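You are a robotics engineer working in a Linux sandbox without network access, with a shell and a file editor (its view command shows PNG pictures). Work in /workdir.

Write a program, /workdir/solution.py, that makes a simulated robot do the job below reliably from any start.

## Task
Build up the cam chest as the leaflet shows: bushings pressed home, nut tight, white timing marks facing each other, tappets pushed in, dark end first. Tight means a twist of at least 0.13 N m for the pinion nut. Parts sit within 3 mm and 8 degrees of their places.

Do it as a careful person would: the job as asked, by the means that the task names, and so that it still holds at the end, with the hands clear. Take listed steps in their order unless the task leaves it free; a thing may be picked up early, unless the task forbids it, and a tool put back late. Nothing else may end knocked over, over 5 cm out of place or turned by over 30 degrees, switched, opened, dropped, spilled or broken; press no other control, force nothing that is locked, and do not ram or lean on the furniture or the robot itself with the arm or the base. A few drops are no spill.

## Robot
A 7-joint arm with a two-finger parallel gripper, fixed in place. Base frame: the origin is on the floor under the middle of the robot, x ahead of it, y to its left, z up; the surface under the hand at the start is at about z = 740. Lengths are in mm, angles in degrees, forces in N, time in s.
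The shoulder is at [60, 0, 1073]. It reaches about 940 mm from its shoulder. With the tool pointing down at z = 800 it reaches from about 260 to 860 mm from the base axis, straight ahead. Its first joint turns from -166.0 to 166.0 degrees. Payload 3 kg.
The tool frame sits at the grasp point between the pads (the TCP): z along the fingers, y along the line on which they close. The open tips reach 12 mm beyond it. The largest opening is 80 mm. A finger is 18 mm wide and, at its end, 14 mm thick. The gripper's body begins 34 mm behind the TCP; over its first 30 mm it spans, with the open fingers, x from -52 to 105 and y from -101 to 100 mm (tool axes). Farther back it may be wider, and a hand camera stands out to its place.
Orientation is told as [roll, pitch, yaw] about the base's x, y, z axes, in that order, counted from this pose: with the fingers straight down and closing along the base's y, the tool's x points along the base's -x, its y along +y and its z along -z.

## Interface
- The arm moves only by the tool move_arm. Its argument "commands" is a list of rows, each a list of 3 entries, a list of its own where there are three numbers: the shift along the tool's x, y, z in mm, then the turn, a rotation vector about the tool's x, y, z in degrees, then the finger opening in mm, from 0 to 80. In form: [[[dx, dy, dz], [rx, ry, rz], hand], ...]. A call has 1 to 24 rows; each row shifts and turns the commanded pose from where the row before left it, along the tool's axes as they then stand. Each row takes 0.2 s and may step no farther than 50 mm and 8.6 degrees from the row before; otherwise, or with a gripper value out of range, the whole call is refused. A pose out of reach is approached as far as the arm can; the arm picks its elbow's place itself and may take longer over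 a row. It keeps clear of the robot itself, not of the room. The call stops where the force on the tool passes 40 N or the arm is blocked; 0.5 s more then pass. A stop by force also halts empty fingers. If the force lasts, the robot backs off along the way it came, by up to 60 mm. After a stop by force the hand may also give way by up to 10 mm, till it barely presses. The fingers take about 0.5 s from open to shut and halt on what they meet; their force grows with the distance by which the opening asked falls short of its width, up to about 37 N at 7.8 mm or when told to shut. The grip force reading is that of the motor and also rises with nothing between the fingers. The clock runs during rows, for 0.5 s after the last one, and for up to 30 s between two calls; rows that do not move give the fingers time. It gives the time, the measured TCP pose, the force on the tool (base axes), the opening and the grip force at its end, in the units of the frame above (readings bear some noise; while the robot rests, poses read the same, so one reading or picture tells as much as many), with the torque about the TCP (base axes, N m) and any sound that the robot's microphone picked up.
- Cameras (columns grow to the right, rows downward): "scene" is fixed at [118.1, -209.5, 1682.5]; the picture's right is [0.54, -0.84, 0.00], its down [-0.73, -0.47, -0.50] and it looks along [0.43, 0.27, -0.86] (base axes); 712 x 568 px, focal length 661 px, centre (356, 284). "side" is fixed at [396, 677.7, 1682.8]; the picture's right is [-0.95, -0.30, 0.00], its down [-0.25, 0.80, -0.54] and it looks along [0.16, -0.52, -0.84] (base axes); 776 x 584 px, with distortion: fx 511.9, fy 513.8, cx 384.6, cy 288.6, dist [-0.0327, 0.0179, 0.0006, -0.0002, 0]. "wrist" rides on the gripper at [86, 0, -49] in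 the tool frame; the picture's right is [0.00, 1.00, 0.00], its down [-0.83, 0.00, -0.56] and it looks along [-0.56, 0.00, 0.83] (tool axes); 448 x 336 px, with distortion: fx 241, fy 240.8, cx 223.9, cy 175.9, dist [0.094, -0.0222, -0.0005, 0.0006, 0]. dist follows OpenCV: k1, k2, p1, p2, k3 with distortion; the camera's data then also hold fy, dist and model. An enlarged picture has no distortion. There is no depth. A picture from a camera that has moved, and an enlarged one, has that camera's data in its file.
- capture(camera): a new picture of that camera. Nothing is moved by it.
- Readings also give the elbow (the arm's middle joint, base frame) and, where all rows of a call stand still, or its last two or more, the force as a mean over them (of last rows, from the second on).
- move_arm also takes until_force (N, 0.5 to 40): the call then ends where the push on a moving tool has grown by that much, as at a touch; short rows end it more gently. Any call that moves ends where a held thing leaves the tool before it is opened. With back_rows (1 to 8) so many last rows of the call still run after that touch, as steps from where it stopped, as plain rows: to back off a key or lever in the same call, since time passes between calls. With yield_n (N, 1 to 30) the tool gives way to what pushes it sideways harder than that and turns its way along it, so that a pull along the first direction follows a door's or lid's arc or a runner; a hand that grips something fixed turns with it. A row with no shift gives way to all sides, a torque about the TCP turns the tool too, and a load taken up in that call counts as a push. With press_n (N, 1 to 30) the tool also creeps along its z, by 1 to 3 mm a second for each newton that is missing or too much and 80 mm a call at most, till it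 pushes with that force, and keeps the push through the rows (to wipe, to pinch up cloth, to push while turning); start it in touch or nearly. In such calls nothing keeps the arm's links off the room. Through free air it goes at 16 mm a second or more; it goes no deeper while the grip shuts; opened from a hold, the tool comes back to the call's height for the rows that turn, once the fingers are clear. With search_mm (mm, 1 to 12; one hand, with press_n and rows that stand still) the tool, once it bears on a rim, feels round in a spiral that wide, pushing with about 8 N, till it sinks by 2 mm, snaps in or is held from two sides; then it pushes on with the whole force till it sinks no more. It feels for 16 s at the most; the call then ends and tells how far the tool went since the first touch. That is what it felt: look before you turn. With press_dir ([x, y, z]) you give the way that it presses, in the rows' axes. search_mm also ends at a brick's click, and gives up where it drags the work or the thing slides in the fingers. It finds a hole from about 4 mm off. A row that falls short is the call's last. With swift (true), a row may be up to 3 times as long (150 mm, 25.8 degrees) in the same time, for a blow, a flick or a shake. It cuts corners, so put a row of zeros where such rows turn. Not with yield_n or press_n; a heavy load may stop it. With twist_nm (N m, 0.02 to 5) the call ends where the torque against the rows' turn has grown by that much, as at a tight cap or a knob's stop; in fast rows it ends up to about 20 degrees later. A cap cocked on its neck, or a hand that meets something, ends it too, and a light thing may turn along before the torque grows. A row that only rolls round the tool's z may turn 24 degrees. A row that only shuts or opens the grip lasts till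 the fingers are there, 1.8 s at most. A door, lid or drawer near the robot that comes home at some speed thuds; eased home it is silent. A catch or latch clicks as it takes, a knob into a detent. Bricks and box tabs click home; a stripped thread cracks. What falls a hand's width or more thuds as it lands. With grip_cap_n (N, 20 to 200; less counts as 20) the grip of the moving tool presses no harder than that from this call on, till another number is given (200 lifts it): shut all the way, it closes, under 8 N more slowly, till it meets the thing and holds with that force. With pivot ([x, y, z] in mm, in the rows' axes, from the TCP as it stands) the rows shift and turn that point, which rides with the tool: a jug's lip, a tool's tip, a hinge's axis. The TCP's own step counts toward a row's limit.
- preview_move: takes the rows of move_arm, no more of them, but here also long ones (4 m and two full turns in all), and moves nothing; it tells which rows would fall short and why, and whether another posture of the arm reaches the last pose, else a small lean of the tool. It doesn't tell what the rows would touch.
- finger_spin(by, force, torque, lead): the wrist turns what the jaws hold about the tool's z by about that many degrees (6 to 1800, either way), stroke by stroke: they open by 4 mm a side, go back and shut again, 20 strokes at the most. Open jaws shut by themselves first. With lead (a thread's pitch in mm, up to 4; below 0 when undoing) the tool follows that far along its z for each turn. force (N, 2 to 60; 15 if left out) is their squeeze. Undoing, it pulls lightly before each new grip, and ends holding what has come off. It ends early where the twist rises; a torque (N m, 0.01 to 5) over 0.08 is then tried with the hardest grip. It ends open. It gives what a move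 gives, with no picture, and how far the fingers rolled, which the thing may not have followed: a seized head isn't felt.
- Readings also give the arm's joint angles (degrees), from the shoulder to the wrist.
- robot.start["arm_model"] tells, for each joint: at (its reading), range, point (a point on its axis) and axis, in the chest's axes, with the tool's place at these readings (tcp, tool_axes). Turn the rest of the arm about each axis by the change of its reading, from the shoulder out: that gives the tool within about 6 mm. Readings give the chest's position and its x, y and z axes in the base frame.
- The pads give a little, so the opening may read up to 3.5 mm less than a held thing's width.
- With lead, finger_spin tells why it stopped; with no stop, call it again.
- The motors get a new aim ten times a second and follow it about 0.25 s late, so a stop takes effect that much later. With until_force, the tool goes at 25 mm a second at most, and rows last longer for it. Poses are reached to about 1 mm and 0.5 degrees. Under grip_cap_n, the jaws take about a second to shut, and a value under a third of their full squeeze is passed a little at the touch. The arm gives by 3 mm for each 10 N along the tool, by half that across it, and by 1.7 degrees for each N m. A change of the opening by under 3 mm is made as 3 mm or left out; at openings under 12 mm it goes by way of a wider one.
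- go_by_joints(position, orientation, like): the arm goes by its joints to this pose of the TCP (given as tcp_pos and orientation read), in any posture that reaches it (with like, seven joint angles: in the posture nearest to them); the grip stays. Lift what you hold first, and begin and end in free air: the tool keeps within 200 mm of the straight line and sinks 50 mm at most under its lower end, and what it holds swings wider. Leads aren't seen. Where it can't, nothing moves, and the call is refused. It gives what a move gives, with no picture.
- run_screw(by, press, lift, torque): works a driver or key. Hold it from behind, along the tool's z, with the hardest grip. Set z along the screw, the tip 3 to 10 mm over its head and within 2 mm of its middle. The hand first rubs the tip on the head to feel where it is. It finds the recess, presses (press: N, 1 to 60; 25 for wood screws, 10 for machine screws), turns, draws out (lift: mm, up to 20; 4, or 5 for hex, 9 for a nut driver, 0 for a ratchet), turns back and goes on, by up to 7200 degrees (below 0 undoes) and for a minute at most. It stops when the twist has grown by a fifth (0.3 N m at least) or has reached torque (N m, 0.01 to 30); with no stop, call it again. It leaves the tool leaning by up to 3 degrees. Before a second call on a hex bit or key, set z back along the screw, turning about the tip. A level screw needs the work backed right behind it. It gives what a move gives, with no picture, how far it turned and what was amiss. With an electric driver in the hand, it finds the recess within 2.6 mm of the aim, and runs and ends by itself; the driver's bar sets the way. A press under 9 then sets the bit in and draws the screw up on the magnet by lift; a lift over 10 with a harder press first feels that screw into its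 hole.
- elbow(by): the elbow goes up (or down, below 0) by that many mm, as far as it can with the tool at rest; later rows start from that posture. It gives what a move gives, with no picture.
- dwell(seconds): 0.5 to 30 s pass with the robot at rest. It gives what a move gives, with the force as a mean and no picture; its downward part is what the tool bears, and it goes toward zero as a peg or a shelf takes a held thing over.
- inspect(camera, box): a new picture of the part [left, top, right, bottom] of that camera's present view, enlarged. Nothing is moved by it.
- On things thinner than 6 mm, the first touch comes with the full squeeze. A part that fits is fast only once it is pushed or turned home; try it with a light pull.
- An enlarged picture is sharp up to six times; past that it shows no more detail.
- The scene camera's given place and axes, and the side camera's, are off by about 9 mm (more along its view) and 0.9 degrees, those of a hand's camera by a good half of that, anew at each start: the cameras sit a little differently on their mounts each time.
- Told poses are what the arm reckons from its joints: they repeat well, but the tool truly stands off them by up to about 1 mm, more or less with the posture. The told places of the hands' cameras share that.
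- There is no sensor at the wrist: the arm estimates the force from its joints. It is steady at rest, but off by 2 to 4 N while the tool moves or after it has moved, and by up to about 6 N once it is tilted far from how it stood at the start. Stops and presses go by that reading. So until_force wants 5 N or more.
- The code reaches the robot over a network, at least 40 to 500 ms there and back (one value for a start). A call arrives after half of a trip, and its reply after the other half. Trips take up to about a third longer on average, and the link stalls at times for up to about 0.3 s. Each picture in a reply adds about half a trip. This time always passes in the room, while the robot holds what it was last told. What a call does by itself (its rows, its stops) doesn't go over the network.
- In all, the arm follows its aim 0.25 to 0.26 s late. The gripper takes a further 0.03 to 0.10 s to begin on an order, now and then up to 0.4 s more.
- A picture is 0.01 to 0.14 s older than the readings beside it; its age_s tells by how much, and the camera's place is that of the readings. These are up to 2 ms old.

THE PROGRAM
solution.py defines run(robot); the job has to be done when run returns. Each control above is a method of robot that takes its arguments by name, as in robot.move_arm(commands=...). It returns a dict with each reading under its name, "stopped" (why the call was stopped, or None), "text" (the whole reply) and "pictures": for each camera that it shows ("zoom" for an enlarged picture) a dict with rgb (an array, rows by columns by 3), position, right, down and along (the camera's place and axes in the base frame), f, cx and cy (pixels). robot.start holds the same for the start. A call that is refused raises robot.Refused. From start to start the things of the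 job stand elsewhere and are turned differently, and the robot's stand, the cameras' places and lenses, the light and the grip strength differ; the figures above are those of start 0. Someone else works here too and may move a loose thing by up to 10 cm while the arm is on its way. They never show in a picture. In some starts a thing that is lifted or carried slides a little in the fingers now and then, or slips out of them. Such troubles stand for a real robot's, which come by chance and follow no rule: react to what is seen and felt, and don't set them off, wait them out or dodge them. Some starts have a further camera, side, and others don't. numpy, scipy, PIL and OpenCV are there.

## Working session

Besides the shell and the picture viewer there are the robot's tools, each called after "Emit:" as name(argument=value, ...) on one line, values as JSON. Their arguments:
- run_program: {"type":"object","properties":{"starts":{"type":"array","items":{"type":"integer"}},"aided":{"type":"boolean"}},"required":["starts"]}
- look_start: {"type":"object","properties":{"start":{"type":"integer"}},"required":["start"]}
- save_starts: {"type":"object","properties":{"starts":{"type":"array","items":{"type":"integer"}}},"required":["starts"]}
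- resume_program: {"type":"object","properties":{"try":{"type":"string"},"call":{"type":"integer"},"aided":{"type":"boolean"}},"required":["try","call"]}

Start 0 reads:
clock: 0.0
tcp_pos: [358.6, 327.0, 1107.7]
orientation: [-0.1, -0.1, 0.2]
contact_force: [0.0, 0.0, 0.0]
moment: [0.0, 0.0, 0.0]
opening: 80.0
finger_force: 0.1
joint angles: [47.2, -19.7, 0.4, 134.1, 0.1, 65.6, 47.4]
elbow: [40.0, -20.9, 1398.0]
chest position: [0.1, -0.0, 1072.9]
chest axes: [[1.0, 0.0, 0.0], [0.0, 1.0, 0.0], [0.0, 0.0, 1.0]]
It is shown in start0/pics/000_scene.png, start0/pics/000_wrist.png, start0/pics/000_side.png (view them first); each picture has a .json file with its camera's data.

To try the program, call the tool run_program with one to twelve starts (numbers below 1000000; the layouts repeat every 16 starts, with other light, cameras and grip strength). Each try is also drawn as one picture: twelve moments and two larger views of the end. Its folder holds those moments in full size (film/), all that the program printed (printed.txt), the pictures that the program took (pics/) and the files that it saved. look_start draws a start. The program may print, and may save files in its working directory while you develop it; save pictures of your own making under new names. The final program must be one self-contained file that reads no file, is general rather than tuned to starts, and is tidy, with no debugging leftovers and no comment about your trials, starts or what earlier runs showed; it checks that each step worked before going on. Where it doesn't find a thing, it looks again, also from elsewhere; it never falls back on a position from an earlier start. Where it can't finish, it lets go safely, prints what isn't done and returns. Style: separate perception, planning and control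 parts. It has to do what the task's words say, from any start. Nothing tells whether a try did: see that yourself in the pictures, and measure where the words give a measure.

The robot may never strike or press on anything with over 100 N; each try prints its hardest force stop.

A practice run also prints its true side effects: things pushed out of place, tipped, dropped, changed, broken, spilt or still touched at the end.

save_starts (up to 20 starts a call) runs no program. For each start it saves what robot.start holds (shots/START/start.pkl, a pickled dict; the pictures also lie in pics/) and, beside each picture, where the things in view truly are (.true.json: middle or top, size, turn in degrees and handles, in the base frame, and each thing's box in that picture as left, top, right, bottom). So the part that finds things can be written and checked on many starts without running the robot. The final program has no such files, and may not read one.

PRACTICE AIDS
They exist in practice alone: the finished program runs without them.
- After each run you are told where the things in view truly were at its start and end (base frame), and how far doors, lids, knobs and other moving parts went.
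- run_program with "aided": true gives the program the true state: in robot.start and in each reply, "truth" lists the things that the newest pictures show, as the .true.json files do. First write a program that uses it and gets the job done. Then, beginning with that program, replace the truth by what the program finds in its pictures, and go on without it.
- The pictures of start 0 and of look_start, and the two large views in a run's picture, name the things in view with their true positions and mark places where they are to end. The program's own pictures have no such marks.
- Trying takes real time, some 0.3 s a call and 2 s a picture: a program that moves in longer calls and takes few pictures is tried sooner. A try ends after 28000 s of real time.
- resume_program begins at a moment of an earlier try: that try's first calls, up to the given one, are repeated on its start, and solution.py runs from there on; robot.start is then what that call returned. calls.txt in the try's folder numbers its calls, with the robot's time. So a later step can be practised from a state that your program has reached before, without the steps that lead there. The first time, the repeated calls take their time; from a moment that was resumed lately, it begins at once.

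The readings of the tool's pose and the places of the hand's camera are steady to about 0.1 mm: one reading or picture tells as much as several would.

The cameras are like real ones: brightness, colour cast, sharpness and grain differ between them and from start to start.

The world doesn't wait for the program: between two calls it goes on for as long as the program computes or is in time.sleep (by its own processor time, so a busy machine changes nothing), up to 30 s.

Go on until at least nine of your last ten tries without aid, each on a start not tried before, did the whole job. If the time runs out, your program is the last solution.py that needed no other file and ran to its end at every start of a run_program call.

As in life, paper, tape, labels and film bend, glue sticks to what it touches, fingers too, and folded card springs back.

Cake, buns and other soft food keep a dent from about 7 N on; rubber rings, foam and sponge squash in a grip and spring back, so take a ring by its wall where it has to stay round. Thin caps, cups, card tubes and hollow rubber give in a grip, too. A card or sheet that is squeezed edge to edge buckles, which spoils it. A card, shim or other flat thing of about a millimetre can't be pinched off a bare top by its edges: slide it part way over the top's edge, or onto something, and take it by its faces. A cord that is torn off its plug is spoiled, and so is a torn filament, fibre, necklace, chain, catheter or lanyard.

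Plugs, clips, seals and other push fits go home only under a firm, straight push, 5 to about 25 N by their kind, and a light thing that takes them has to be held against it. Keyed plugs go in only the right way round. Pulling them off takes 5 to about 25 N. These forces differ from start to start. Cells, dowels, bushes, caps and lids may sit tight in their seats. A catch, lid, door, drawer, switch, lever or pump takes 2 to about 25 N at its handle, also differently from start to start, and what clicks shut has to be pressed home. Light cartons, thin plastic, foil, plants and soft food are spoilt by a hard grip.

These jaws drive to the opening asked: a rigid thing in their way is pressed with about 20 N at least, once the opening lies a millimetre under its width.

```bash
cd /workdir; ls -laR . | head -50; cat start0/pics/*.json; nproc; free -g; python3 -V
```

```text
.:
total 16
drwxr-xr-x  4 agent agent 4096 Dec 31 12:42 .
drwxr-xr-x 22 root  root  4096 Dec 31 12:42 ..
drwxr-xr-x  2 agent agent 4096 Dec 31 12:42 pics
drwxr-xr-x  3 agent agent 4096 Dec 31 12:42 start0

./pics:
total 8
drwxr-xr-x 2 agent agent 4096 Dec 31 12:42 .
drwxr-xr-x 4 agent agent 4096 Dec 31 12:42 ..

./start0:
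total 12
drwxr-xr-x 3 agent agent 4096 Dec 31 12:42 .
drwxr-xr-x 4 agent agent 4096 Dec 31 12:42 ..
drwxr-xr-x 2 agent agent 4096 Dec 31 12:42 pics

./start0/pics:
total 1564
drwxr-xr-x 2 agent agent   4096 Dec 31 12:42 .
drwxr-xr-x 3 agent agent   4096 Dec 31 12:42 ..
-rw-r--r-- 1 agent agent    195 Jan  1  1970 000_scene.json
-rw-r--r-- 1 agent agent 627963 Jan  1  1970 000_scene.png
-rw-r--r-- 1 agent agent    274 Jan  1  1970 000_side.json
-rw-r--r-- 1 agent agent 724428 Jan  1  1970 000_side.png
-rw-r--r-- 1 agent agent    271 Jan  1  1970 000_wrist.json
-rw-r--r-- 1 agent agent 222882 Jan  1  1970 000_wrist.png
{"position": [118.1, -209.5, 1682.5], "right": [0.539, -0.8423, 0.0], "down": [-0.727, -0.4653, -0.5049], "along": [0.4253, 0.2722, -0.8632], "f": 661.3, "cx": 356.0, "cy": 284.0, "age_s": 0.038}{"position": [396.0, 677.7, 1682.8], "right": [-0.9546, -0.2979, 0.0], "down": [-0.2506, 0.8031, -0.5406], "along": [0.161, -0.516, -0.8413], "f": 511.9, "cx": 384.6, "cy": 288.6, "fy": 513.8, "dist": [-0.0327, 0.0179, 0.0006, -0.0002, 0], "model": "radial", "age_s": 0.032}{"position": [272.6, 326.7, 1156.4], "right": [-0.003, 1.0, -0.0014], "down": [0.8267, 0.0033, 0.5627], "along": [0.5627, 0.0006, -0.8267], "f": 241.0, "cx": 223.9, "cy": 175.9, "fy": 240.8, "dist": [0.094, -0.0222, -0.0005, 0.0006, 0], "model": "radial", "age_s": 0.013}2
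               total        used        free      shared  buff/cache   available
Mem:               3           0           3           0           0           3
Swap:              0           0           0
Python 3.13.15
```

View /workdir/start0/pics/000_scene.png

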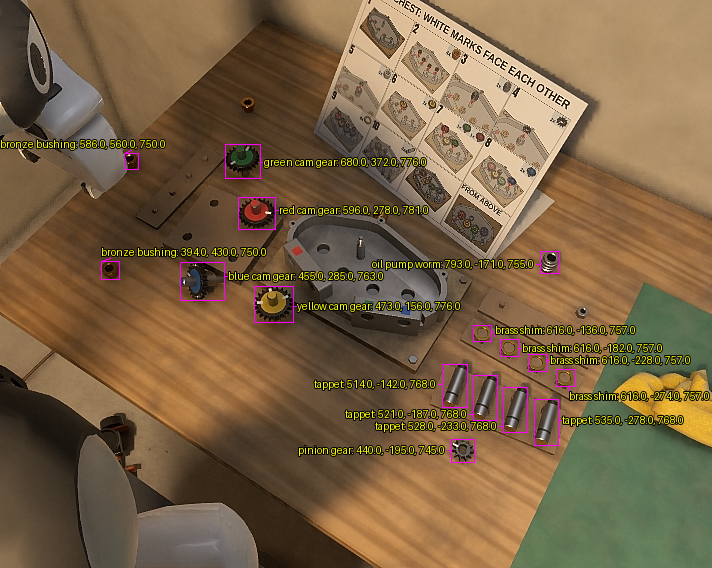

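View /workdir/start0/pics/000_wrist.png

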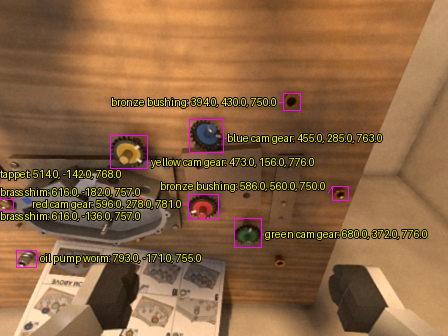

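View /workdir/start0/pics/000_side.png

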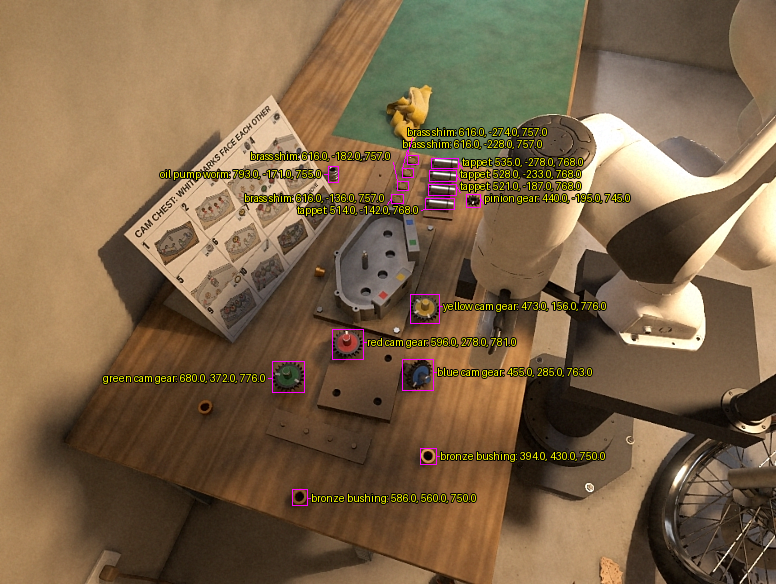

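Emit:
save_starts(starts=[0,1,2,3,4,5,6,7,8,9,10,11,12,13,14,15])

```text
shots/0: start.pkl, pics/000_scene.true.json, pics/000_wrist.true.json, pics/000_side.true.json
shots/1: start.pkl, pics/000_scene.true.json, pics/000_wrist.true.json, pics/000_side.true.json
shots/2: start.pkl, pics/000_scene.true.json, pics/000_wrist.true.json, pics/000_side.true.json
shots/3: start.pkl, pics/000_scene.true.json, pics/000_wrist.true.json, pics/000_side.true.json
shots/4: start.pkl, pics/000_scene.true.json, pics/000_wrist.true.json, pics/000_side.true.json
shots/5: start.pkl, pics/000_scene.true.json, pics/000_wrist.true.json, pics/000_side.true.json
shots/6: start.pkl, pics/000_scene.true.json, pics/000_wrist.true.json, pics/000_side.true.json
shots/7: start.pkl, pics/000_scene.true.json, pics/000_wrist.true.json, pics/000_side.true.json
shots/8: start.pkl, pics/000_scene.true.json, pics/000_wrist.true.json, pics/000_side.true.json
shots/9: start.pkl, pics/000_scene.true.json, pics/000_wrist.true.json, pics/000_side.true.json
shots/10: start.pkl, pics/000_scene.true.json, pics/000_wrist.true.json, pics/000_side.true.json
shots/11: start.pkl, pics/000_scene.true.json, pics/000_wrist.true.json, pics/000_side.true.json
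shots/12: start.pkl, pics/000_scene.true.json, pics/000_wrist.true.json, pics/000_side.true.json
shots/13: start.pkl, pics/000_scene.true.json, pics/000_wrist.true.json, pics/000_side.true.json
shots/14: start.pkl, pics/000_scene.true.json, pics/000_wrist.true.json, pics/000_side.true.json
shots/15: start.pkl, pics/000_scene.true.json, pics/000_wrist.true.json, pics/000_side.true.json
```

```bash
cd /workdir; ls -R shots | head -40; cat shots/0/pics/*.true.json; pip list 2>/dev/null
```

```text
shots:
0
1
10
11
12
13
14
15
2
3
4
5
6
7
8
9

shots/0:
pics
start.pkl

shots/0/pics:
000_scene.json
000_scene.png
000_scene.true.json
000_side.json
000_side.png
000_side.true.json
000_wrist.json
000_wrist.png
000_wrist.true.json

shots/1:
pics
start.pkl

shots/1/pics:
000_scene.json
000_scene.png
{"time_s": 0.0, "things": [{"name": "red cam gear", "centre": [596.0, 278.0, 781.0], "size": [59.0, 59.0, 72.0], "yaw": -45.0, "tilt": 0, "foot_top_z": [745.0, 817.0], "box": [238, 197, 275, 229]}, {"name": "yellow cam gear", "centre": [473.0, 156.0, 776.0], "size": [59.0, 59.0, 72.0], "yaw": -32.0, "tilt": 0, "foot_top_z": [740.0, 812.0], "box": [254, 286, 293, 322]}, {"name": "green cam gear", "centre": [680.0, 372.0, 776.0], "size": [59.0, 59.0, 72.0], "yaw": -14.0, "tilt": 0, "foot_top_z": [740.0, 812.0], "box": [225, 144, 260, 178]}, {"name": "blue cam gear", "centre": [455.0, 285.0, 763.0], "size": [59.0, 59.0, 72.0], "yaw": -122.0, "tilt": 60, "foot_top_z": [719.0, 808.0], "box": [180, 262, 224, 300]}, {"name": "oil pump worm", "centre": [793.0, -171.0, 755.0], "size": [27.0, 26.0, 31.0], "yaw": -21.0, "tilt": 0, "foot_top_z": [740.0, 771.0], "box": [540, 251, 559, 273]}, {"name": "pinion gear", "centre": [440.0, -195.0, 745.0], "size": [32.0, 32.0, 10.0], "yaw": -166.0, "tilt":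 0, "foot_top_z": [740.0, 750.0], "box": [451, 439, 474, 462]}, {"name": "tappet", "centre": [514.0, -142.0, 768.0], "size": [19.0, 19.0, 66.0], "yaw": -81.0, "tilt": 90, "foot_top_z": [758.0, 777.0], "box": [442, 364, 467, 407]}, {"name": "brass shim", "centre": [616.0, -136.0, 757.0], "size": [27.0, 26.0, 3.0], "yaw": -90.0, "tilt": 0, "foot_top_z": [756.0, 759.0], "box": [473, 325, 491, 341]}, {"name": "tappet", "centre": [521.0, -187.0, 768.0], "size": [19.0, 19.0, 66.0], "yaw": -81.0, "tilt": 90, "foot_top_z": [758.0, 777.0], "box": [473, 375, 497, 420]}, {"name": "brass shim", "centre": [616.0, -182.0, 757.0], "size": [27.0, 26.0, 3.0], "yaw": -90.0, "tilt": 0, "foot_top_z": [756.0, 759.0], "box": [500, 339, 518, 356]}, {"name": "tappet", "centre": [528.0, -233.0, 768.0], "size": [19.0, 19.0, 66.0], "yaw": -81.0, "tilt": 90, "foot_top_z": [758.0, 777.0], "box": [503, 387, 527, 432]}, {"name": "brass shim", "centre": [616.0, -228.0, 757.0], "size": [27.0, 26.0, 3.0], "yaw": -90.0, "tilt": 0, "foot_top_z": [756.0, 759.0], "box": [528, 354, 546, 371]}, {"name": "tappet", "centre": [535.0, -278.0, 768.0], "size": [19.0, 19.0, 66.0], "yaw": -81.0, "tilt": 90, "foot_top_z": [758.0, 777.0], "box": [534, 399, 558, 445]}, {"name": "brass shim", "centre": [616.0, -274.0, 757.0], "size": [27.0, 26.0, 3.0], "yaw": -90.0, "tilt": 0, "foot_top_z": [756.0, 759.0], "box": [556, 369, 574, 386]}, {"name": "bronze bushing", "centre": [586.0, 560.0, 750.0], "size": [26.0, 25.0, 20.0], "yaw": -21.0, "tilt": 0, "foot_top_z": [740.0, 760.0], "box": [124, 153, 138, 169]}, {"name": "bronze bushing", "centre": [394.0, 430.0, 750.0], "size": [26.0, 25.0, 20.0], "yaw": 93.0, "tilt": 0, "foot_top_z": [740.0, 760.0], "box": [101, 261, 119, 279]}]}{"time_s": 0.0, "things": [{"name": "red cam gear",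 "centre": [596.0, 278.0, 781.0], "size": [59.0, 59.0, 72.0], "yaw": -45.0, "tilt": 0, "foot_top_z": [745.0, 817.0], "box": [332, 329, 363, 359]}, {"name": "yellow cam gear", "centre": [473.0, 156.0, 776.0], "size": [59.0, 59.0, 72.0], "yaw": -32.0, "tilt": 0, "foot_top_z": [740.0, 812.0], "box": [410, 294, 439, 323]}, {"name": "green cam gear", "centre": [680.0, 372.0, 776.0], "size": [59.0, 59.0, 72.0], "yaw": -14.0, "tilt": 0, "foot_top_z": [740.0, 812.0], "box": [272, 361, 304, 392]}, {"name": "blue cam gear", "centre": [455.0, 285.0, 763.0], "size": [59.0, 59.0, 72.0], "yaw": -122.0, "tilt": 60, "foot_top_z": [719.0, 808.0], "box": [402, 359, 433, 390]}, {"name": "oil pump worm", "centre": [793.0, -171.0, 755.0], "size": [27.0, 26.0, 31.0], "yaw": -21.0, "tilt": 0, "foot_top_z": [740.0, 771.0], "box": [328, 166, 338, 182]}, {"name": "pinion gear", "centre": [440.0, -195.0, 745.0], "size": [32.0, 32.0, 10.0], "yaw": -166.0, "tilt": 0, "foot_top_z": [740.0, 750.0], "box": [466, 194, 480, 207]}, {"name": "tappet", "centre": [514.0, -142.0, 768.0], "size": [19.0, 19.0, 66.0], "yaw": -81.0, "tilt": 90, "foot_top_z": [758.0, 777.0], "box": [425, 198, 454, 209]}, {"name": "brass shim", "centre": [616.0, -136.0, 757.0], "size": [27.0, 26.0, 3.0], "yaw": -90.0, "tilt": 0, "foot_top_z": [756.0, 759.0], "box": [391, 194, 403, 203]}, {"name": "tappet", "centre": [521.0, -187.0, 768.0], "size": [19.0, 19.0, 66.0], "yaw": -81.0, "tilt": 90, "foot_top_z": [758.0, 777.0], "box": [428, 184, 456, 195]}, {"name": "brass shim", "centre": [616.0, -182.0, 757.0], "size": [27.0, 26.0, 3.0], "yaw": -90.0, "tilt": 0, "foot_top_z": [756.0, 759.0], "box": [397, 181, 408, 190]}, {"name": "tappet", "centre": [528.0, -233.0, 768.0], "size": [19.0, 19.0, 66.0], "yaw": -81.0, "tilt": 90, "foot_top_z":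 [758.0, 777.0], "box": [429, 170, 456, 181]}, {"name": "brass shim", "centre": [616.0, -228.0, 757.0], "size": [27.0, 26.0, 3.0], "yaw": -90.0, "tilt": 0, "foot_top_z": [756.0, 759.0], "box": [402, 168, 413, 177]}, {"name": "tappet", "centre": [535.0, -278.0, 768.0], "size": [19.0, 19.0, 66.0], "yaw": -81.0, "tilt": 90, "foot_top_z": [758.0, 777.0], "box": [431, 158, 458, 168]}, {"name": "brass shim", "centre": [616.0, -274.0, 757.0], "size": [27.0, 26.0, 3.0], "yaw": -90.0, "tilt": 0, "foot_top_z": [756.0, 759.0], "box": [407, 155, 418, 164]}, {"name": "bronze bushing", "centre": [586.0, 560.0, 750.0], "size": [26.0, 25.0, 20.0], "yaw": -21.0, "tilt": 0, "foot_top_z": [740.0, 760.0], "box": [292, 489, 307, 505]}, {"name": "bronze bushing", "centre": [394.0, 430.0, 750.0], "size": [26.0, 25.0, 20.0], "yaw": 93.0, "tilt": 0, "foot_top_z": [740.0, 760.0], "box": [420, 448, 436, 464]}]}{"time_s": 0.0, "things": [{"name": "red cam gear", "centre": [596.0, 278.0, 781.0], "size": [59.0, 59.0, 72.0], "yaw": -45.0, "tilt": 0, "foot_top_z": [745.0, 817.0], "box": [188, 194, 218, 219]}, {"name": "yellow cam gear", "centre": [473.0, 156.0, 776.0], "size": [59.0, 59.0, 72.0], "yaw": -32.0, "tilt": 0, "foot_top_z": [740.0, 812.0], "box": [110, 135, 147, 168]}, {"name": "green cam gear", "centre": [680.0, 372.0, 776.0], "size": [59.0, 59.0, 72.0], "yaw": -14.0, "tilt": 0, "foot_top_z": [740.0, 812.0], "box": [234, 218, 261, 247]}, {"name": "blue cam gear", "centre": [455.0, 285.0, 763.0], "size": [59.0, 59.0, 72.0], "yaw": -122.0, "tilt": 60, "foot_top_z": [719.0, 808.0], "box": [189, 119, 223, 152]}, {"name": "oil pump worm", "centre": [793.0, -171.0, 755.0], "size": [27.0, 26.0, 31.0], "yaw": -21.0, "tilt": 0, "foot_top_z": [740.0, 771.0], "box": [16, 250, 36, 267]}, {"name": "pinion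 gear", "centre": [440.0, -195.0, 745.0], "size": [32.0, 32.0, 10.0], "yaw": -166.0, "tilt": 0, "foot_top_z": [740.0, 750.0]}, {"name": "tappet", "centre": [514.0, -142.0, 768.0], "size": [19.0, 19.0, 66.0], "yaw": -81.0, "tilt": 90, "foot_top_z": [758.0, 777.0], "box": [-20, 171, -15, 181]}, {"name": "brass shim", "centre": [616.0, -136.0, 757.0], "size": [27.0, 26.0, 3.0], "yaw": -90.0, "tilt": 0, "foot_top_z": [756.0, 759.0], "box": [-4, 199, 13, 210]}, {"name": "tappet", "centre": [521.0, -187.0, 768.0], "size": [19.0, 19.0, 66.0], "yaw": -81.0, "tilt": 90, "foot_top_z": [758.0, 777.0]}, {"name": "brass shim", "centre": [616.0, -182.0, 757.0], "size": [27.0, 26.0, 3.0], "yaw": -90.0, "tilt": 0, "foot_top_z": [756.0, 759.0], "box": [-20, 200, -10, 210]}, {"name": "tappet", "centre": [528.0, -233.0, 768.0], "size": [19.0, 19.0, 66.0], "yaw": -81.0, "tilt": 90, "foot_top_z": [758.0, 777.0]}, {"name": "brass shim", "centre": [616.0, -228.0, 757.0], "size": [27.0, 26.0, 3.0], "yaw": -90.0, "tilt": 0, "foot_top_z": [756.0, 759.0]}, {"name": "tappet", "centre": [535.0, -278.0, 768.0], "size": [19.0, 19.0, 66.0], "yaw": -81.0, "tilt": 90, "foot_top_z": [758.0, 777.0]}, {"name": "brass shim", "centre": [616.0, -274.0, 757.0], "size": [27.0, 26.0, 3.0], "yaw": -90.0, "tilt": 0, "foot_top_z": [756.0, 759.0]}, {"name": "bronze bushing", "centre": [586.0, 560.0, 750.0], "size": [26.0, 25.0, 20.0], "yaw": -21.0, "tilt": 0, "foot_top_z": [740.0, 760.0], "box": [332, 186, 348, 200]}, {"name": "bronze bushing", "centre": [394.0, 430.0, 750.0], "size": [26.0, 25.0, 20.0], "yaw": 93.0, "tilt": 0, "foot_top_z": [740.0, 760.0], "box": [283, 93, 300, 110]}]}
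```

```bash
cd /workdir; python3 -c "
import pickle, numpy, scipy, cv2, PIL
print(numpy.__version__, scipy.__version__, cv2.__version__, PIL.__version__)
d=pickle.load(open('shots/0/start.pkl','rb'))
for k,v in d.items():
    if k!='pictures': print(k, v)
for k,v in d['pictures'].items():
    print(k, {a:(b if a!='rgb' else b.shape) for a,b in v.items()})
"
python3 - <<'E'
import json,glob,pickle
for s in range(16):
    T={}
    for f in glob.glob(f'/workdir/shots/{s}/pics/*.true.json'):
        for t in json.load(open(f))['things']:
            T[(t['name'],tuple(t['centre']))]=t
    d=pickle.load(open(f'/workdir/shots/{s}/start.pkl','rb'))
    print('==',s,d['tcp_pos'],d['orientation'], d.get('chest position'), list(d['pictures']))
    if s<4:
      for k,t in sorted(T.items()):
        print('  ',t['name'],t['centre'],t['size'],t['yaw'],t['tilt'], {k:v for k,v in t.items() if k not in ('name','centre','size','yaw','tilt','box','foot_top_z')})
E
```

```text
2.3.5 1.16.1 4.12.0 12.3.0
stopped None
text clock: 0.0
tcp_pos: [358.6, 327.0, 1107.7]
orientation: [-0.1, -0.1, 0.2]
contact_force: [0.0, 0.0, 0.0]
moment: [0.0, 0.0, 0.0]
opening: 80.0
finger_force: 0.1
joint angles: [47.2, -19.7, 0.4, 134.1, 0.1, 65.6, 47.4]
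elbow: [40.0, -20.9, 1398.0]
chest position: [0.1, -0.0, 1072.9]
chest axes: [[1.0, 0.0, 0.0], [0.0, 1.0, 0.0], [0.0, 0.0, 1.0]]
clock 0.0
tcp_pos [358.6, 327.0, 1107.7]
orientation [-0.1, -0.1, 0.2]
contact_force [0.0, 0.0, 0.0]
moment [0.0, 0.0, 0.0]
opening 80.0
finger_force 0.1
joint angles [47.2, -19.7, 0.4, 134.1, 0.1, 65.6, 47.4]
elbow [40.0, -20.9, 1398.0]
chest position [0.1, -0.0, 1072.9]
chest axes [[1.0, 0.0, 0.0], [0.0, 1.0, 0.0], [0.0, 0.0, 1.0]]
arm_model {'at': [47.15, -19.74, 0.45, 134.14, 0.06, 65.6, 47.35], 'range': [[-164.0, 164.0], [-99.0, 99.0], [-164.0, 164.0], [6.0, 174.0], [-164.0, 164.0], [-33.0, 179.0], [-209.0, 119.0]], 'point': [[60.0, 0.0, 0.0], [60.0, 0.0, 0.0], [-12.6, -78.2, 297.4], [39.8, -20.9, 325.3], [298.8, 262.3, 241.8], [298.8, 262.3, 241.8], [358.4, 327.1, 134.8]], 'axis': [[0.0, 0.0, 1.0], [-0.7332, 0.68, 0.0], [-0.2297, -0.2476, 0.9412], [-0.7381, 0.6746, -0.0026], [0.6152, 0.6715, -0.4131], [-0.7379, 0.675, -0.0017], [0.0013, -0.0011, -1.0]], 'slides': [False, False, False, False, False, False, False], 'tcp': [358.5, 327.0, 34.8], 'tool_axes': [[-1.0, -0.0034, -0.0013], [-0.0034, 1.0, -0.0011], [0.0013, -0.0011, -1.0]]}
scene {'position': array([ 118.1, -209.5, 1682.5]), 'right': array([ 0.539 , -0.8423,  0.    ]), 'down': array([-0.727 , -0.4653, -0.5049]), 'along': array([ 0.4253,  0.2722, -0.8632]), 'f': 661.3, 'cx': 356.0, 'cy': 284.0, 'age_s': 0.038, 'rgb': (568, 712, 3)}
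wrist {'position': array([ 272.6,  326.7, 1156.4]), 'right': array([-0.003 ,  1.    , -0.0014]), 'down': array([0.8267, 0.0033, 0.5627]), 'along': array([ 5.627e-01,  6.000e-04, -8.267e-01]), 'f': 241.0, 'cx': 223.9, 'cy': 175.9, 'fy': 240.8, 'dist': array([ 0.094 , -0.0222, -0.0005,  0.0006,  0.    ]), 'model': 'radial', 'age_s': 0.013, 'rgb': (336, 448, 3)}
side {'position': array([ 396. ,  677.7, 1682.8]), 'right': array([-0.9546, -0.2979,  0.    ]), 'down': array([-0.2506,  0.8031, -0.5406]), 'along': array([ 0.161 , -0.516 , -0.8413]), 'f': 511.9, 'cx': 384.6, 'cy': 288.6, 'fy': 513.8, 'dist': array([-0.0327,  0.0179,  0.0006, -0.0002,  0.    ]), 'model': 'radial', 'age_s': 0.032, 'rgb': (584, 776, 3)}
== 0 [358.6, 327.0, 1107.7] [-0.1, -0.1, 0.2] [0.1, -0.0, 1072.9] ['scene', 'wrist', 'side']
   blue cam gear [455.0, 285.0, 763.0] [59.0, 59.0, 72.0] -122.0 60 {}
   brass shim [616.0, -274.0, 757.0] [27.0, 26.0, 3.0] -90.0 0 {}
   brass shim [616.0, -228.0, 757.0] [27.0, 26.0, 3.0] -90.0 0 {}
   brass shim [616.0, -182.0, 757.0] [27.0, 26.0, 3.0] -90.0 0 {}
   brass shim [616.0, -136.0, 757.0] [27.0, 26.0, 3.0] -90.0 0 {}
   bronze bushing [394.0, 430.0, 750.0] [26.0, 25.0, 20.0] 93.0 0 {}
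   bronze bushing [586.0, 560.0, 750.0] [26.0, 25.0, 20.0] -21.0 0 {}
   green cam gear [680.0, 372.0, 776.0] [59.0, 59.0, 72.0] -14.0 0 {}
   oil pump worm [793.0, -171.0, 755.0] [27.0, 26.0, 31.0] -21.0 0 {}
   pinion gear [440.0, -195.0, 745.0] [32.0, 32.0, 10.0] -166.0 0 {}
   red cam gear [596.0, 278.0, 781.0] [59.0, 59.0, 72.0] -45.0 0 {}
   tappet [514.0, -142.0, 768.0] [19.0, 19.0, 66.0] -81.0 90 {}
   tappet [521.0, -187.0, 768.0] [19.0, 19.0, 66.0] -81.0 90 {}
   tappet [528.0, -233.0, 768.0] [19.0, 19.0, 66.0] -81.0 90 {}
   tappet [535.0, -278.0, 768.0] [19.0, 19.0, 66.0] -81.0 90 {}
   yellow cam gear [473.0, 156.0, 776.0] [59.0, 59.0, 72.0] -32.0 0 {}
== 1 [457.7, -252.2, 1077.5] [0.1, 0.0, -0.1] [-0.1, 0.0, 1072.9] ['scene', 'wrist', 'side']
   blue cam gear [363.0, 390.0, 776.0] [59.0, 59.0, 72.0] -128.0 0 {}
   brass shim [546.0, -338.0, 757.0] [27.0, 26.0, 3.0] -101.0 0 {}
   brass shim [555.0, -292.0, 757.0] [27.0, 26.0, 3.0] -101.0 0 {}
   brass shim [563.0, -247.0, 757.0] [27.0, 26.0, 3.0] -101.0 0 {}
   brass shim [572.0, -202.0, 757.0] [27.0, 26.0, 3.0] -101.0 0 {}
   bronze bushing [432.0, 314.0, 750.0] [26.0, 25.0, 20.0] -54.0 0 {}
   bronze bushing [668.0, 388.0, 758.0] [26.0, 25.0, 20.0] 142.0 0 {}
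   green cam gear [488.0, 51.0, 776.0] [59.0, 59.0, 72.0] 120.0 0 {}
   oil pump worm [724.0, -41.0, 755.0] [27.0, 26.0, 31.0] 129.0 0 {}
   pinion gear [804.0, -279.0, 745.0] [32.0, 32.0, 10.0] -39.0 0 {}
   red cam gear [794.0, 343.0, 776.0] [59.0, 59.0, 72.0] -145.0 0 {}
   tappet [429.0, -314.0, 768.0] [19.0, 19.0, 66.0] -104.0 90 {}
   tappet [441.0, -269.0, 768.0] [19.0, 19.0, 66.0] -104.0 90 {}
   tappet [452.0, -225.0, 768.0] [19.0, 19.0, 66.0] -104.0 90 {}
   tappet [464.0, -180.0, 768.0] [19.0, 19.0, 66.0] -104.0 90 {}
   yellow cam gear [556.0, 488.0, 776.0] [59.0, 59.0, 72.0] -129.0 0 {}
== 2 [506.7, -30.3, 1061.3] [0.0, 0.0, 0.0] [0.1, -0.0, 1073.2] ['scene', 'wrist', 'side']
   blue cam gear [435.0, -9.0, 776.0] [59.0, 59.0, 72.0] 88.0 0 {}
   brass shim [541.0, -260.0, 757.0] [27.0, 26.0, 3.0] -99.0 0 {}
   brass shim [548.0, -214.0, 757.0] [27.0, 26.0, 3.0] -99.0 0 {}
   brass shim [556.0, -169.0, 757.0] [27.0, 26.0, 3.0] -99.0 0 {}
   brass shim [563.0, -123.0, 757.0] [27.0, 26.0, 3.0] -99.0 0 {}
   bronze bushing [612.0, 549.0, 750.0] [26.0, 25.0, 20.0] -80.0 0 {}
   bronze bushing [730.0, 221.0, 750.0] [26.0, 25.0, 20.0] 123.0 0 {}
   green cam gear [474.0, 248.0, 776.0] [59.0, 59.0, 72.0] -1.0 0 {}
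   oil pump worm [715.0, -22.0, 755.0] [27.0, 26.0, 31.0] -13.0 0 {}
   pinion gear [843.0, -153.0, 745.0] [32.0, 32.0, 10.0] 149.0 0 {}
   red cam gear [472.0, 93.0, 776.0] [59.0, 59.0, 72.0] -72.0 0 {}
   tappet [413.0, -236.0, 768.0] [19.0, 19.0, 66.0] -100.0 90 {}
   tappet [421.0, -191.0, 768.0] [19.0, 19.0, 66.0] -100.0 90 {}
   tappet [429.0, -145.0, 768.0] [19.0, 19.0, 66.0] -100.0 90 {}
   tappet [436.0, -100.0, 768.0] [19.0, 19.0, 66.0] -100.0 90 {}
   yellow cam gear [330.0, 279.0, 776.0] [59.0, 59.0, 72.0] 107.0 0 {}
== 3 [466.5, -138.3, 1077.8] [0.0, 0.0, -0.1] [-0.0, 0.2, 1073.0] ['scene', 'wrist', 'side']
   blue cam gear [352.0, 101.0, 776.0] [59.0, 59.0, 72.0] 63.0 0 {}
   brass shim [616.0, -324.0, 757.0] [27.0, 26.0, 3.0] -90.0 0 {}
   brass shim [616.0, -278.0, 757.0] [27.0, 26.0, 3.0] -90.0 0 {}
   brass shim [616.0, -232.0, 757.0] [27.0, 26.0, 3.0] -90.0 0 {}
   brass shim [616.0, -186.0, 757.0] [27.0, 26.0, 3.0] -90.0 0 {}
   bronze bushing [406.0, 387.0, 750.0] [26.0, 25.0, 20.0] 158.0 0 {}
   bronze bushing [720.0, 202.0, 750.0] [26.0, 25.0, 20.0] 83.0 0 {}
   green cam gear [795.0, 396.0, 776.0] [59.0, 59.0, 72.0] 105.0 0 {}
   oil pump worm [429.0, -188.0, 755.0] [27.0, 26.0, 31.0] -96.0 0 {}
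   pinion gear [746.0, -269.0, 745.0] [32.0, 32.0, 10.0] 15.0 0 {}
   red cam gear [675.0, 283.0, 776.0] [59.0, 59.0, 72.0] -174.0 0 {}
   tappet [526.0, -354.0, 768.0] [19.0, 19.0, 66.0] -94.0 90 {}
   tappet [529.0, -308.0, 768.0] [19.0, 19.0, 66.0] -94.0 90 {}
   tappet [532.0, -262.0, 768.0] [19.0, 19.0, 66.0] -94.0 90 {}
   tappet [536.0, -216.0, 768.0] [19.0, 19.0, 66.0] -94.0 90 {}
   yellow cam gear [470.0, 99.0, 763.0] [59.0, 59.0, 72.0] 154.0 60 {}
== 4 [151.9, -508.1, 1048.3] [0.0, -0.1, 0.2] [0.0, -0.0, 1073.0] ['scene', 'wrist', 'side']
== 5 [298.5, -383.2, 1054.4] [0.0, 0.0, 0.0] [0.1, 0.2, 1073.0] ['scene', 'wrist', 'side']
== 6 [418.0, -151.7, 1110.8] [0.0, 0.0, 0.0] [-0.0, 0.0, 1073.1] ['scene', 'wrist', 'side']
== 7 [501.1, 79.0, 1044.8] [0.0, 0.0, 0.0] [0.1, 0.1, 1072.9] ['scene', 'wrist', 'side']
== 8 [383.6, -104.2, 1080.7] [0.0, 0.0, 0.0] [0.1, -0.0, 1073.1] ['scene', 'wrist', 'side']
== 9 [459.2, 168.8, 1055.9] [0.0, 0.0, 0.0] [-0.0, 0.1, 1073.1] ['scene', 'wrist', 'side']
== 10 [454.6, -173.7, 1047.5] [0.0, 0.0, 0.0] [-0.2, 0.1, 1073.0] ['scene', 'wrist', 'side']
== 11 [334.6, -281.8, 1097.6] [0.0, 0.0, 0.0] [0.1, -0.1, 1073.0] ['scene', 'wrist', 'side']
== 12 [374.0, -308.8, 1041.8] [0.0, 0.0, 0.0] [-0.1, 0.1, 1073.0] ['scene', 'wrist', 'side']
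== 13 [367.3, 157.1, 1102.4] [0.0, 0.0, -0.1] [0.1, -0.0, 1073.0] ['scene', 'wrist', 'side']
== 14 [367.6, 339.3, 1072.5] [0.0, -0.1, 0.1] [0.0, 0.0, 1073.0] ['scene', 'wrist', 'side']
== 15 [213.2, -334.5, 1098.7] [-0.1, 0.0, 0.0] [-0.0, 0.1, 1073.1] ['scene', 'wrist', 'side']
```

```bash
cd /workdir; cat > solution.py <<'E'
import numpy as np
from PIL import Image
def run(robot):
    for i,(cam,box) in enumerate([('scene',[310,0,590,260]),('scene',[340,0,460,100]),('scene',[430,40,590,170]),('scene',[310,60,460,180]),('scene',[390,120,550,260]),
        ('side',[120,90,340,340]),('scene',[270,200,470,360]),('side',[310,200,450,340]),('scene',[420,270,620,470]),('scene',[90,80,320,330])]):
        r=robot.inspect(camera=cam,box=box)
        p=r['pictures']['zoom']
        print(i,r['text'],{k:(v if k!='rgb' else v.shape) for k,v in p.items()})
E
python3 - <<'E'
from PIL import Image
for cam in ['scene']:
  for k in range(4):
    ims=[Image.open(f'/workdir/shots/{s}/pics/000_{cam}.png') for s in range(4*k,4*k+4)]
    print([i.size for i in ims])
    W=max(i.size[0] for i in ims);H=max(i.size[1] for i in ims)
    M=Image.new('RGB',(2*W,2*H))
    for j,i in enumerate(ims): M.paste(i,((j%2)*W,(j//2)*H))
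    M.save(f'/workdir/pics/m_{cam}_{k}.png')
E
```

```text
[(712, 568), (712, 568), (712, 568), (712, 568)]
[(712, 568), (712, 568), (712, 568), (712, 568)]
[(712, 568), (712, 568), (712, 568), (712, 568)]
[(712, 568), (712, 568), (712, 568), (712, 568)]
```

Emit:
run_program(starts=[0], aided=true)

```text
start 0: the program ran to its end; ended at 3 s after 10 calls; force stops 0; side effects: none; picture: runs/002_start0/film.png
truly, at the start (base frame, mm): red cam gear middle [596.0, 278.0, 781.0], turned -45.0 degrees; yellow cam gear middle [473.0, 156.0, 776.0], turned -32.0 degrees; green cam gear middle [680.0, 372.0, 776.0], turned -14.0 degrees; blue cam gear middle [455.0, 285.0, 763.0], turned -122.0 degrees; oil pump worm middle [793.0, -171.0, 755.0], turned -21.0 degrees; pinion gear middle [440.0, -195.0, 745.0], turned -166.0 degrees; tappet middle [514.0, -142.0, 768.0], turned -81.0 degrees; brass shim middle [616.0, -136.0, 757.0], turned -90.0 degrees; tappet middle [521.0, -187.0, 768.0], turned -81.0 degrees; brass shim middle [616.0, -182.0, 757.0], turned -90.0 degrees; tappet middle [528.0, -233.0, 768.0], turned -81.0 degrees; brass shim middle [616.0, -228.0, 757.0], turned -90.0 degrees; tappet middle [535.0, -278.0, 768.0], turned -81.0 degrees; brass shim middle [616.0, -274.0, 757.0], turned -90.0 degrees; bronze bushing middle [586.0, 560.0, 750.0], turned -21.0 degrees; bronze bushing middle [394.0, 430.0, 750.0], turned 93.0 degrees
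truly, at the end (base frame, mm): red cam gear middle [596.0, 278.0, 781.0], turned -45.0 degrees; yellow cam gear middle [473.0, 156.0, 776.0], turned -32.0 degrees; green cam gear middle [680.0, 372.0, 776.0], turned -14.0 degrees; blue cam gear middle [455.0, 285.0, 763.0], turned -122.0 degrees; oil pump worm middle [793.0, -171.0, 755.0], turned -21.0 degrees; pinion gear middle [440.0, -195.0, 745.0], turned -166.0 degrees; tappet middle [514.0, -142.0, 768.0], turned -81.0 degrees; brass shim middle [616.0, -136.0, 757.0], turned -90.0 degrees; tappet middle [521.0, -187.0, 768.0], turned -81.0 degrees; brass shim middle [616.0, -182.0, 757.0], turned -90.0 degrees; tappet middle [528.0, -233.0, 768.0], turned -81.0 degrees; brass shim middle [616.0, -228.0, 757.0], turned -90.0 degrees; tappet middle [535.0, -278.0, 768.0], turned -81.0 degrees; brass shim middle [616.0, -274.0, 757.0], turned -90.0 degrees; bronze bushing middle [586.0, 560.0, 750.0], turned -21.0 degrees; bronze bushing middle [394.0, 430.0, 750.0], turned 93.0 degrees
6.1, 'cy': 1613.1, 'age_s': 0.029, 'rgb': (568, 712, 3)}
2 4.37 times; it has an f, cx and cy of its own {'position': array([ 118.1, -209.5, 1682.5]), 'right': array([ 0.539 , -0.8423,  0.    ]), 'down': array([-0.727 , -0.4653, -0.5049]), 'along': array([ 0.4253,  0.2722, -0.8632]), 'f': 2889.3, 'cx': -316.9, 'cy': 1066.1, 'age_s': 0.038, 'rgb': (568, 712, 3)}
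3 4.73 times; it has an f, cx and cy of its own {'position': array([ 118.1, -209.5, 1682.5]), 'right': array([ 0.539 , -0.8423,  0.    ]), 'down': array([-0.727 , -0.4653, -0.5049]), 'along': array([ 0.4253,  0.2722, -0.8632]), 'f': 3130.1, 'cx': 218.7, 'cy': 1060.3, 'age_s': 0.023, 'rgb': (568, 712, 3)}
4 4.06 times; it has an f, cx and cy of its own {'position': array([ 118.1, -209.5, 1682.5]), 'right': array([ 0.539 , -0.8423,  0.    ]), 'down': array([-0.727 , -0.4653, -0.5049]), 'along': array([ 0.4253,  0.2722, -0.8632]), 'f': 2683.0, 'cx': -106.5, 'cy': 665.4, 'age_s': 0.032, 'rgb': (568, 712, 3)}
5 2.32 times; it has an f, cx and cy of its own {'position': array([ 396. ,  677.7, 1682.8]), 'right': array([-0.9546, -0.2979,  0.    ]), 'down': array([-0.2506,  0.8031, -0.5406]), 'along': array([ 0.161 , -0.516 , -0.8413]), 'f': 1186.8, 'cx': 749.6, 'cy': 464.1, 'age_s': 0.034, 'rgb': (584, 776, 3)}
6 3.55 times; it has an f, cx and cy of its own {'position': array([ 118.1, -209.5, 1682.5]), 'right': array([ 0.539 , -0.8423,  0.    ]), 'down': array([-0.727 , -0.4653, -0.5049]), 'along': array([ 0.4253,  0.2722, -0.8632]), 'f': 2347.6, 'cx': 306.3, 'cy': 298.2, 'age_s': 0.026, 'rgb': (568, 712, 3)}
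7 4.18 times; it has an f, cx and cy of its own {'position': array([ 396. ,  677.7, 1682.8]), 'right': array([-0.9546, -0.2979,  0.    ]), 'down': array([-0.2506,  0.8031, -0.5406]), 'along': array([ 0.161 , -0.516 , -0.8413]), 'f': 2139.5, 'cx': 407.1, 'cy': 369.5, 'age_s': 0.028, 'rgb': (584, 776, 3)}
8 2.84 times; it has an f, cx and cy of its own {'position': array([ 118.1, -209.5, 1682.5]), 'right': array([ 0.539 , -0.8423,  0.    ]), 'down': array([-0.727 , -0.4653, -0.5049]), 'along': array([ 0.4253,  0.2722, -0.8632]), 'f': 1878.1, 'cx': -109.8, 'cy': 39.8, 'age_s': 0.02, 'rgb': (568, 712, 3)}
9 2.27 times; it has an f, cx and cy of its own {'position': array([ 118.1, -209.5, 1682.5]), 'right': array([ 0.539 , -0.8423,  0.    ]), 'down': array([-0.727 , -0.4653, -0.5049]), 'along': array([ 0.4253,  0.2722, -0.8632]), 'f': 1502.5, 'cx': 699.1, 'cy': 463.5, 'age_s': 0.029, 'rgb': (568, 712, 3)}
```

```bash
cd /workdir; ls -R runs/002_start0; cat runs/002_start0/calls.txt
```

```text
runs/002_start0:
calls.txt
film
film.png
pics
printed.txt
solution.py

runs/002_start0/film:
00_0s.png
01_0s.png
02_0s.png
03_0s.png
04_0s.png
05_0s.png
06_3s.png
07_3s.png
08_3s.png
09_3s.png
10_3s.png
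11_3s.png

runs/002_start0/pics:
000_scene.json
000_scene.png
000_side.json
000_side.png
000_wrist.json
000_wrist.png
001_zoom.json
001_zoom.png
002_zoom.json
002_zoom.png
003_zoom.json
003_zoom.png
004_zoom.json
004_zoom.png
005_zoom.json
005_zoom.png
006_zoom.json
006_zoom.png
007_zoom.json
007_zoom.png
008_zoom.json
008_zoom.png
009_zoom.json
009_zoom.png
010_zoom.json
010_zoom.png
1 0.1 s inspect
2 0.5 s inspect
3 0.8 s inspect
4 1.1 s inspect
5 1.4 s inspect
6 1.7 s inspect
7 2.0 s inspect
8 2.3 s inspect
9 2.7 s inspect
10 3.0 s inspect
```

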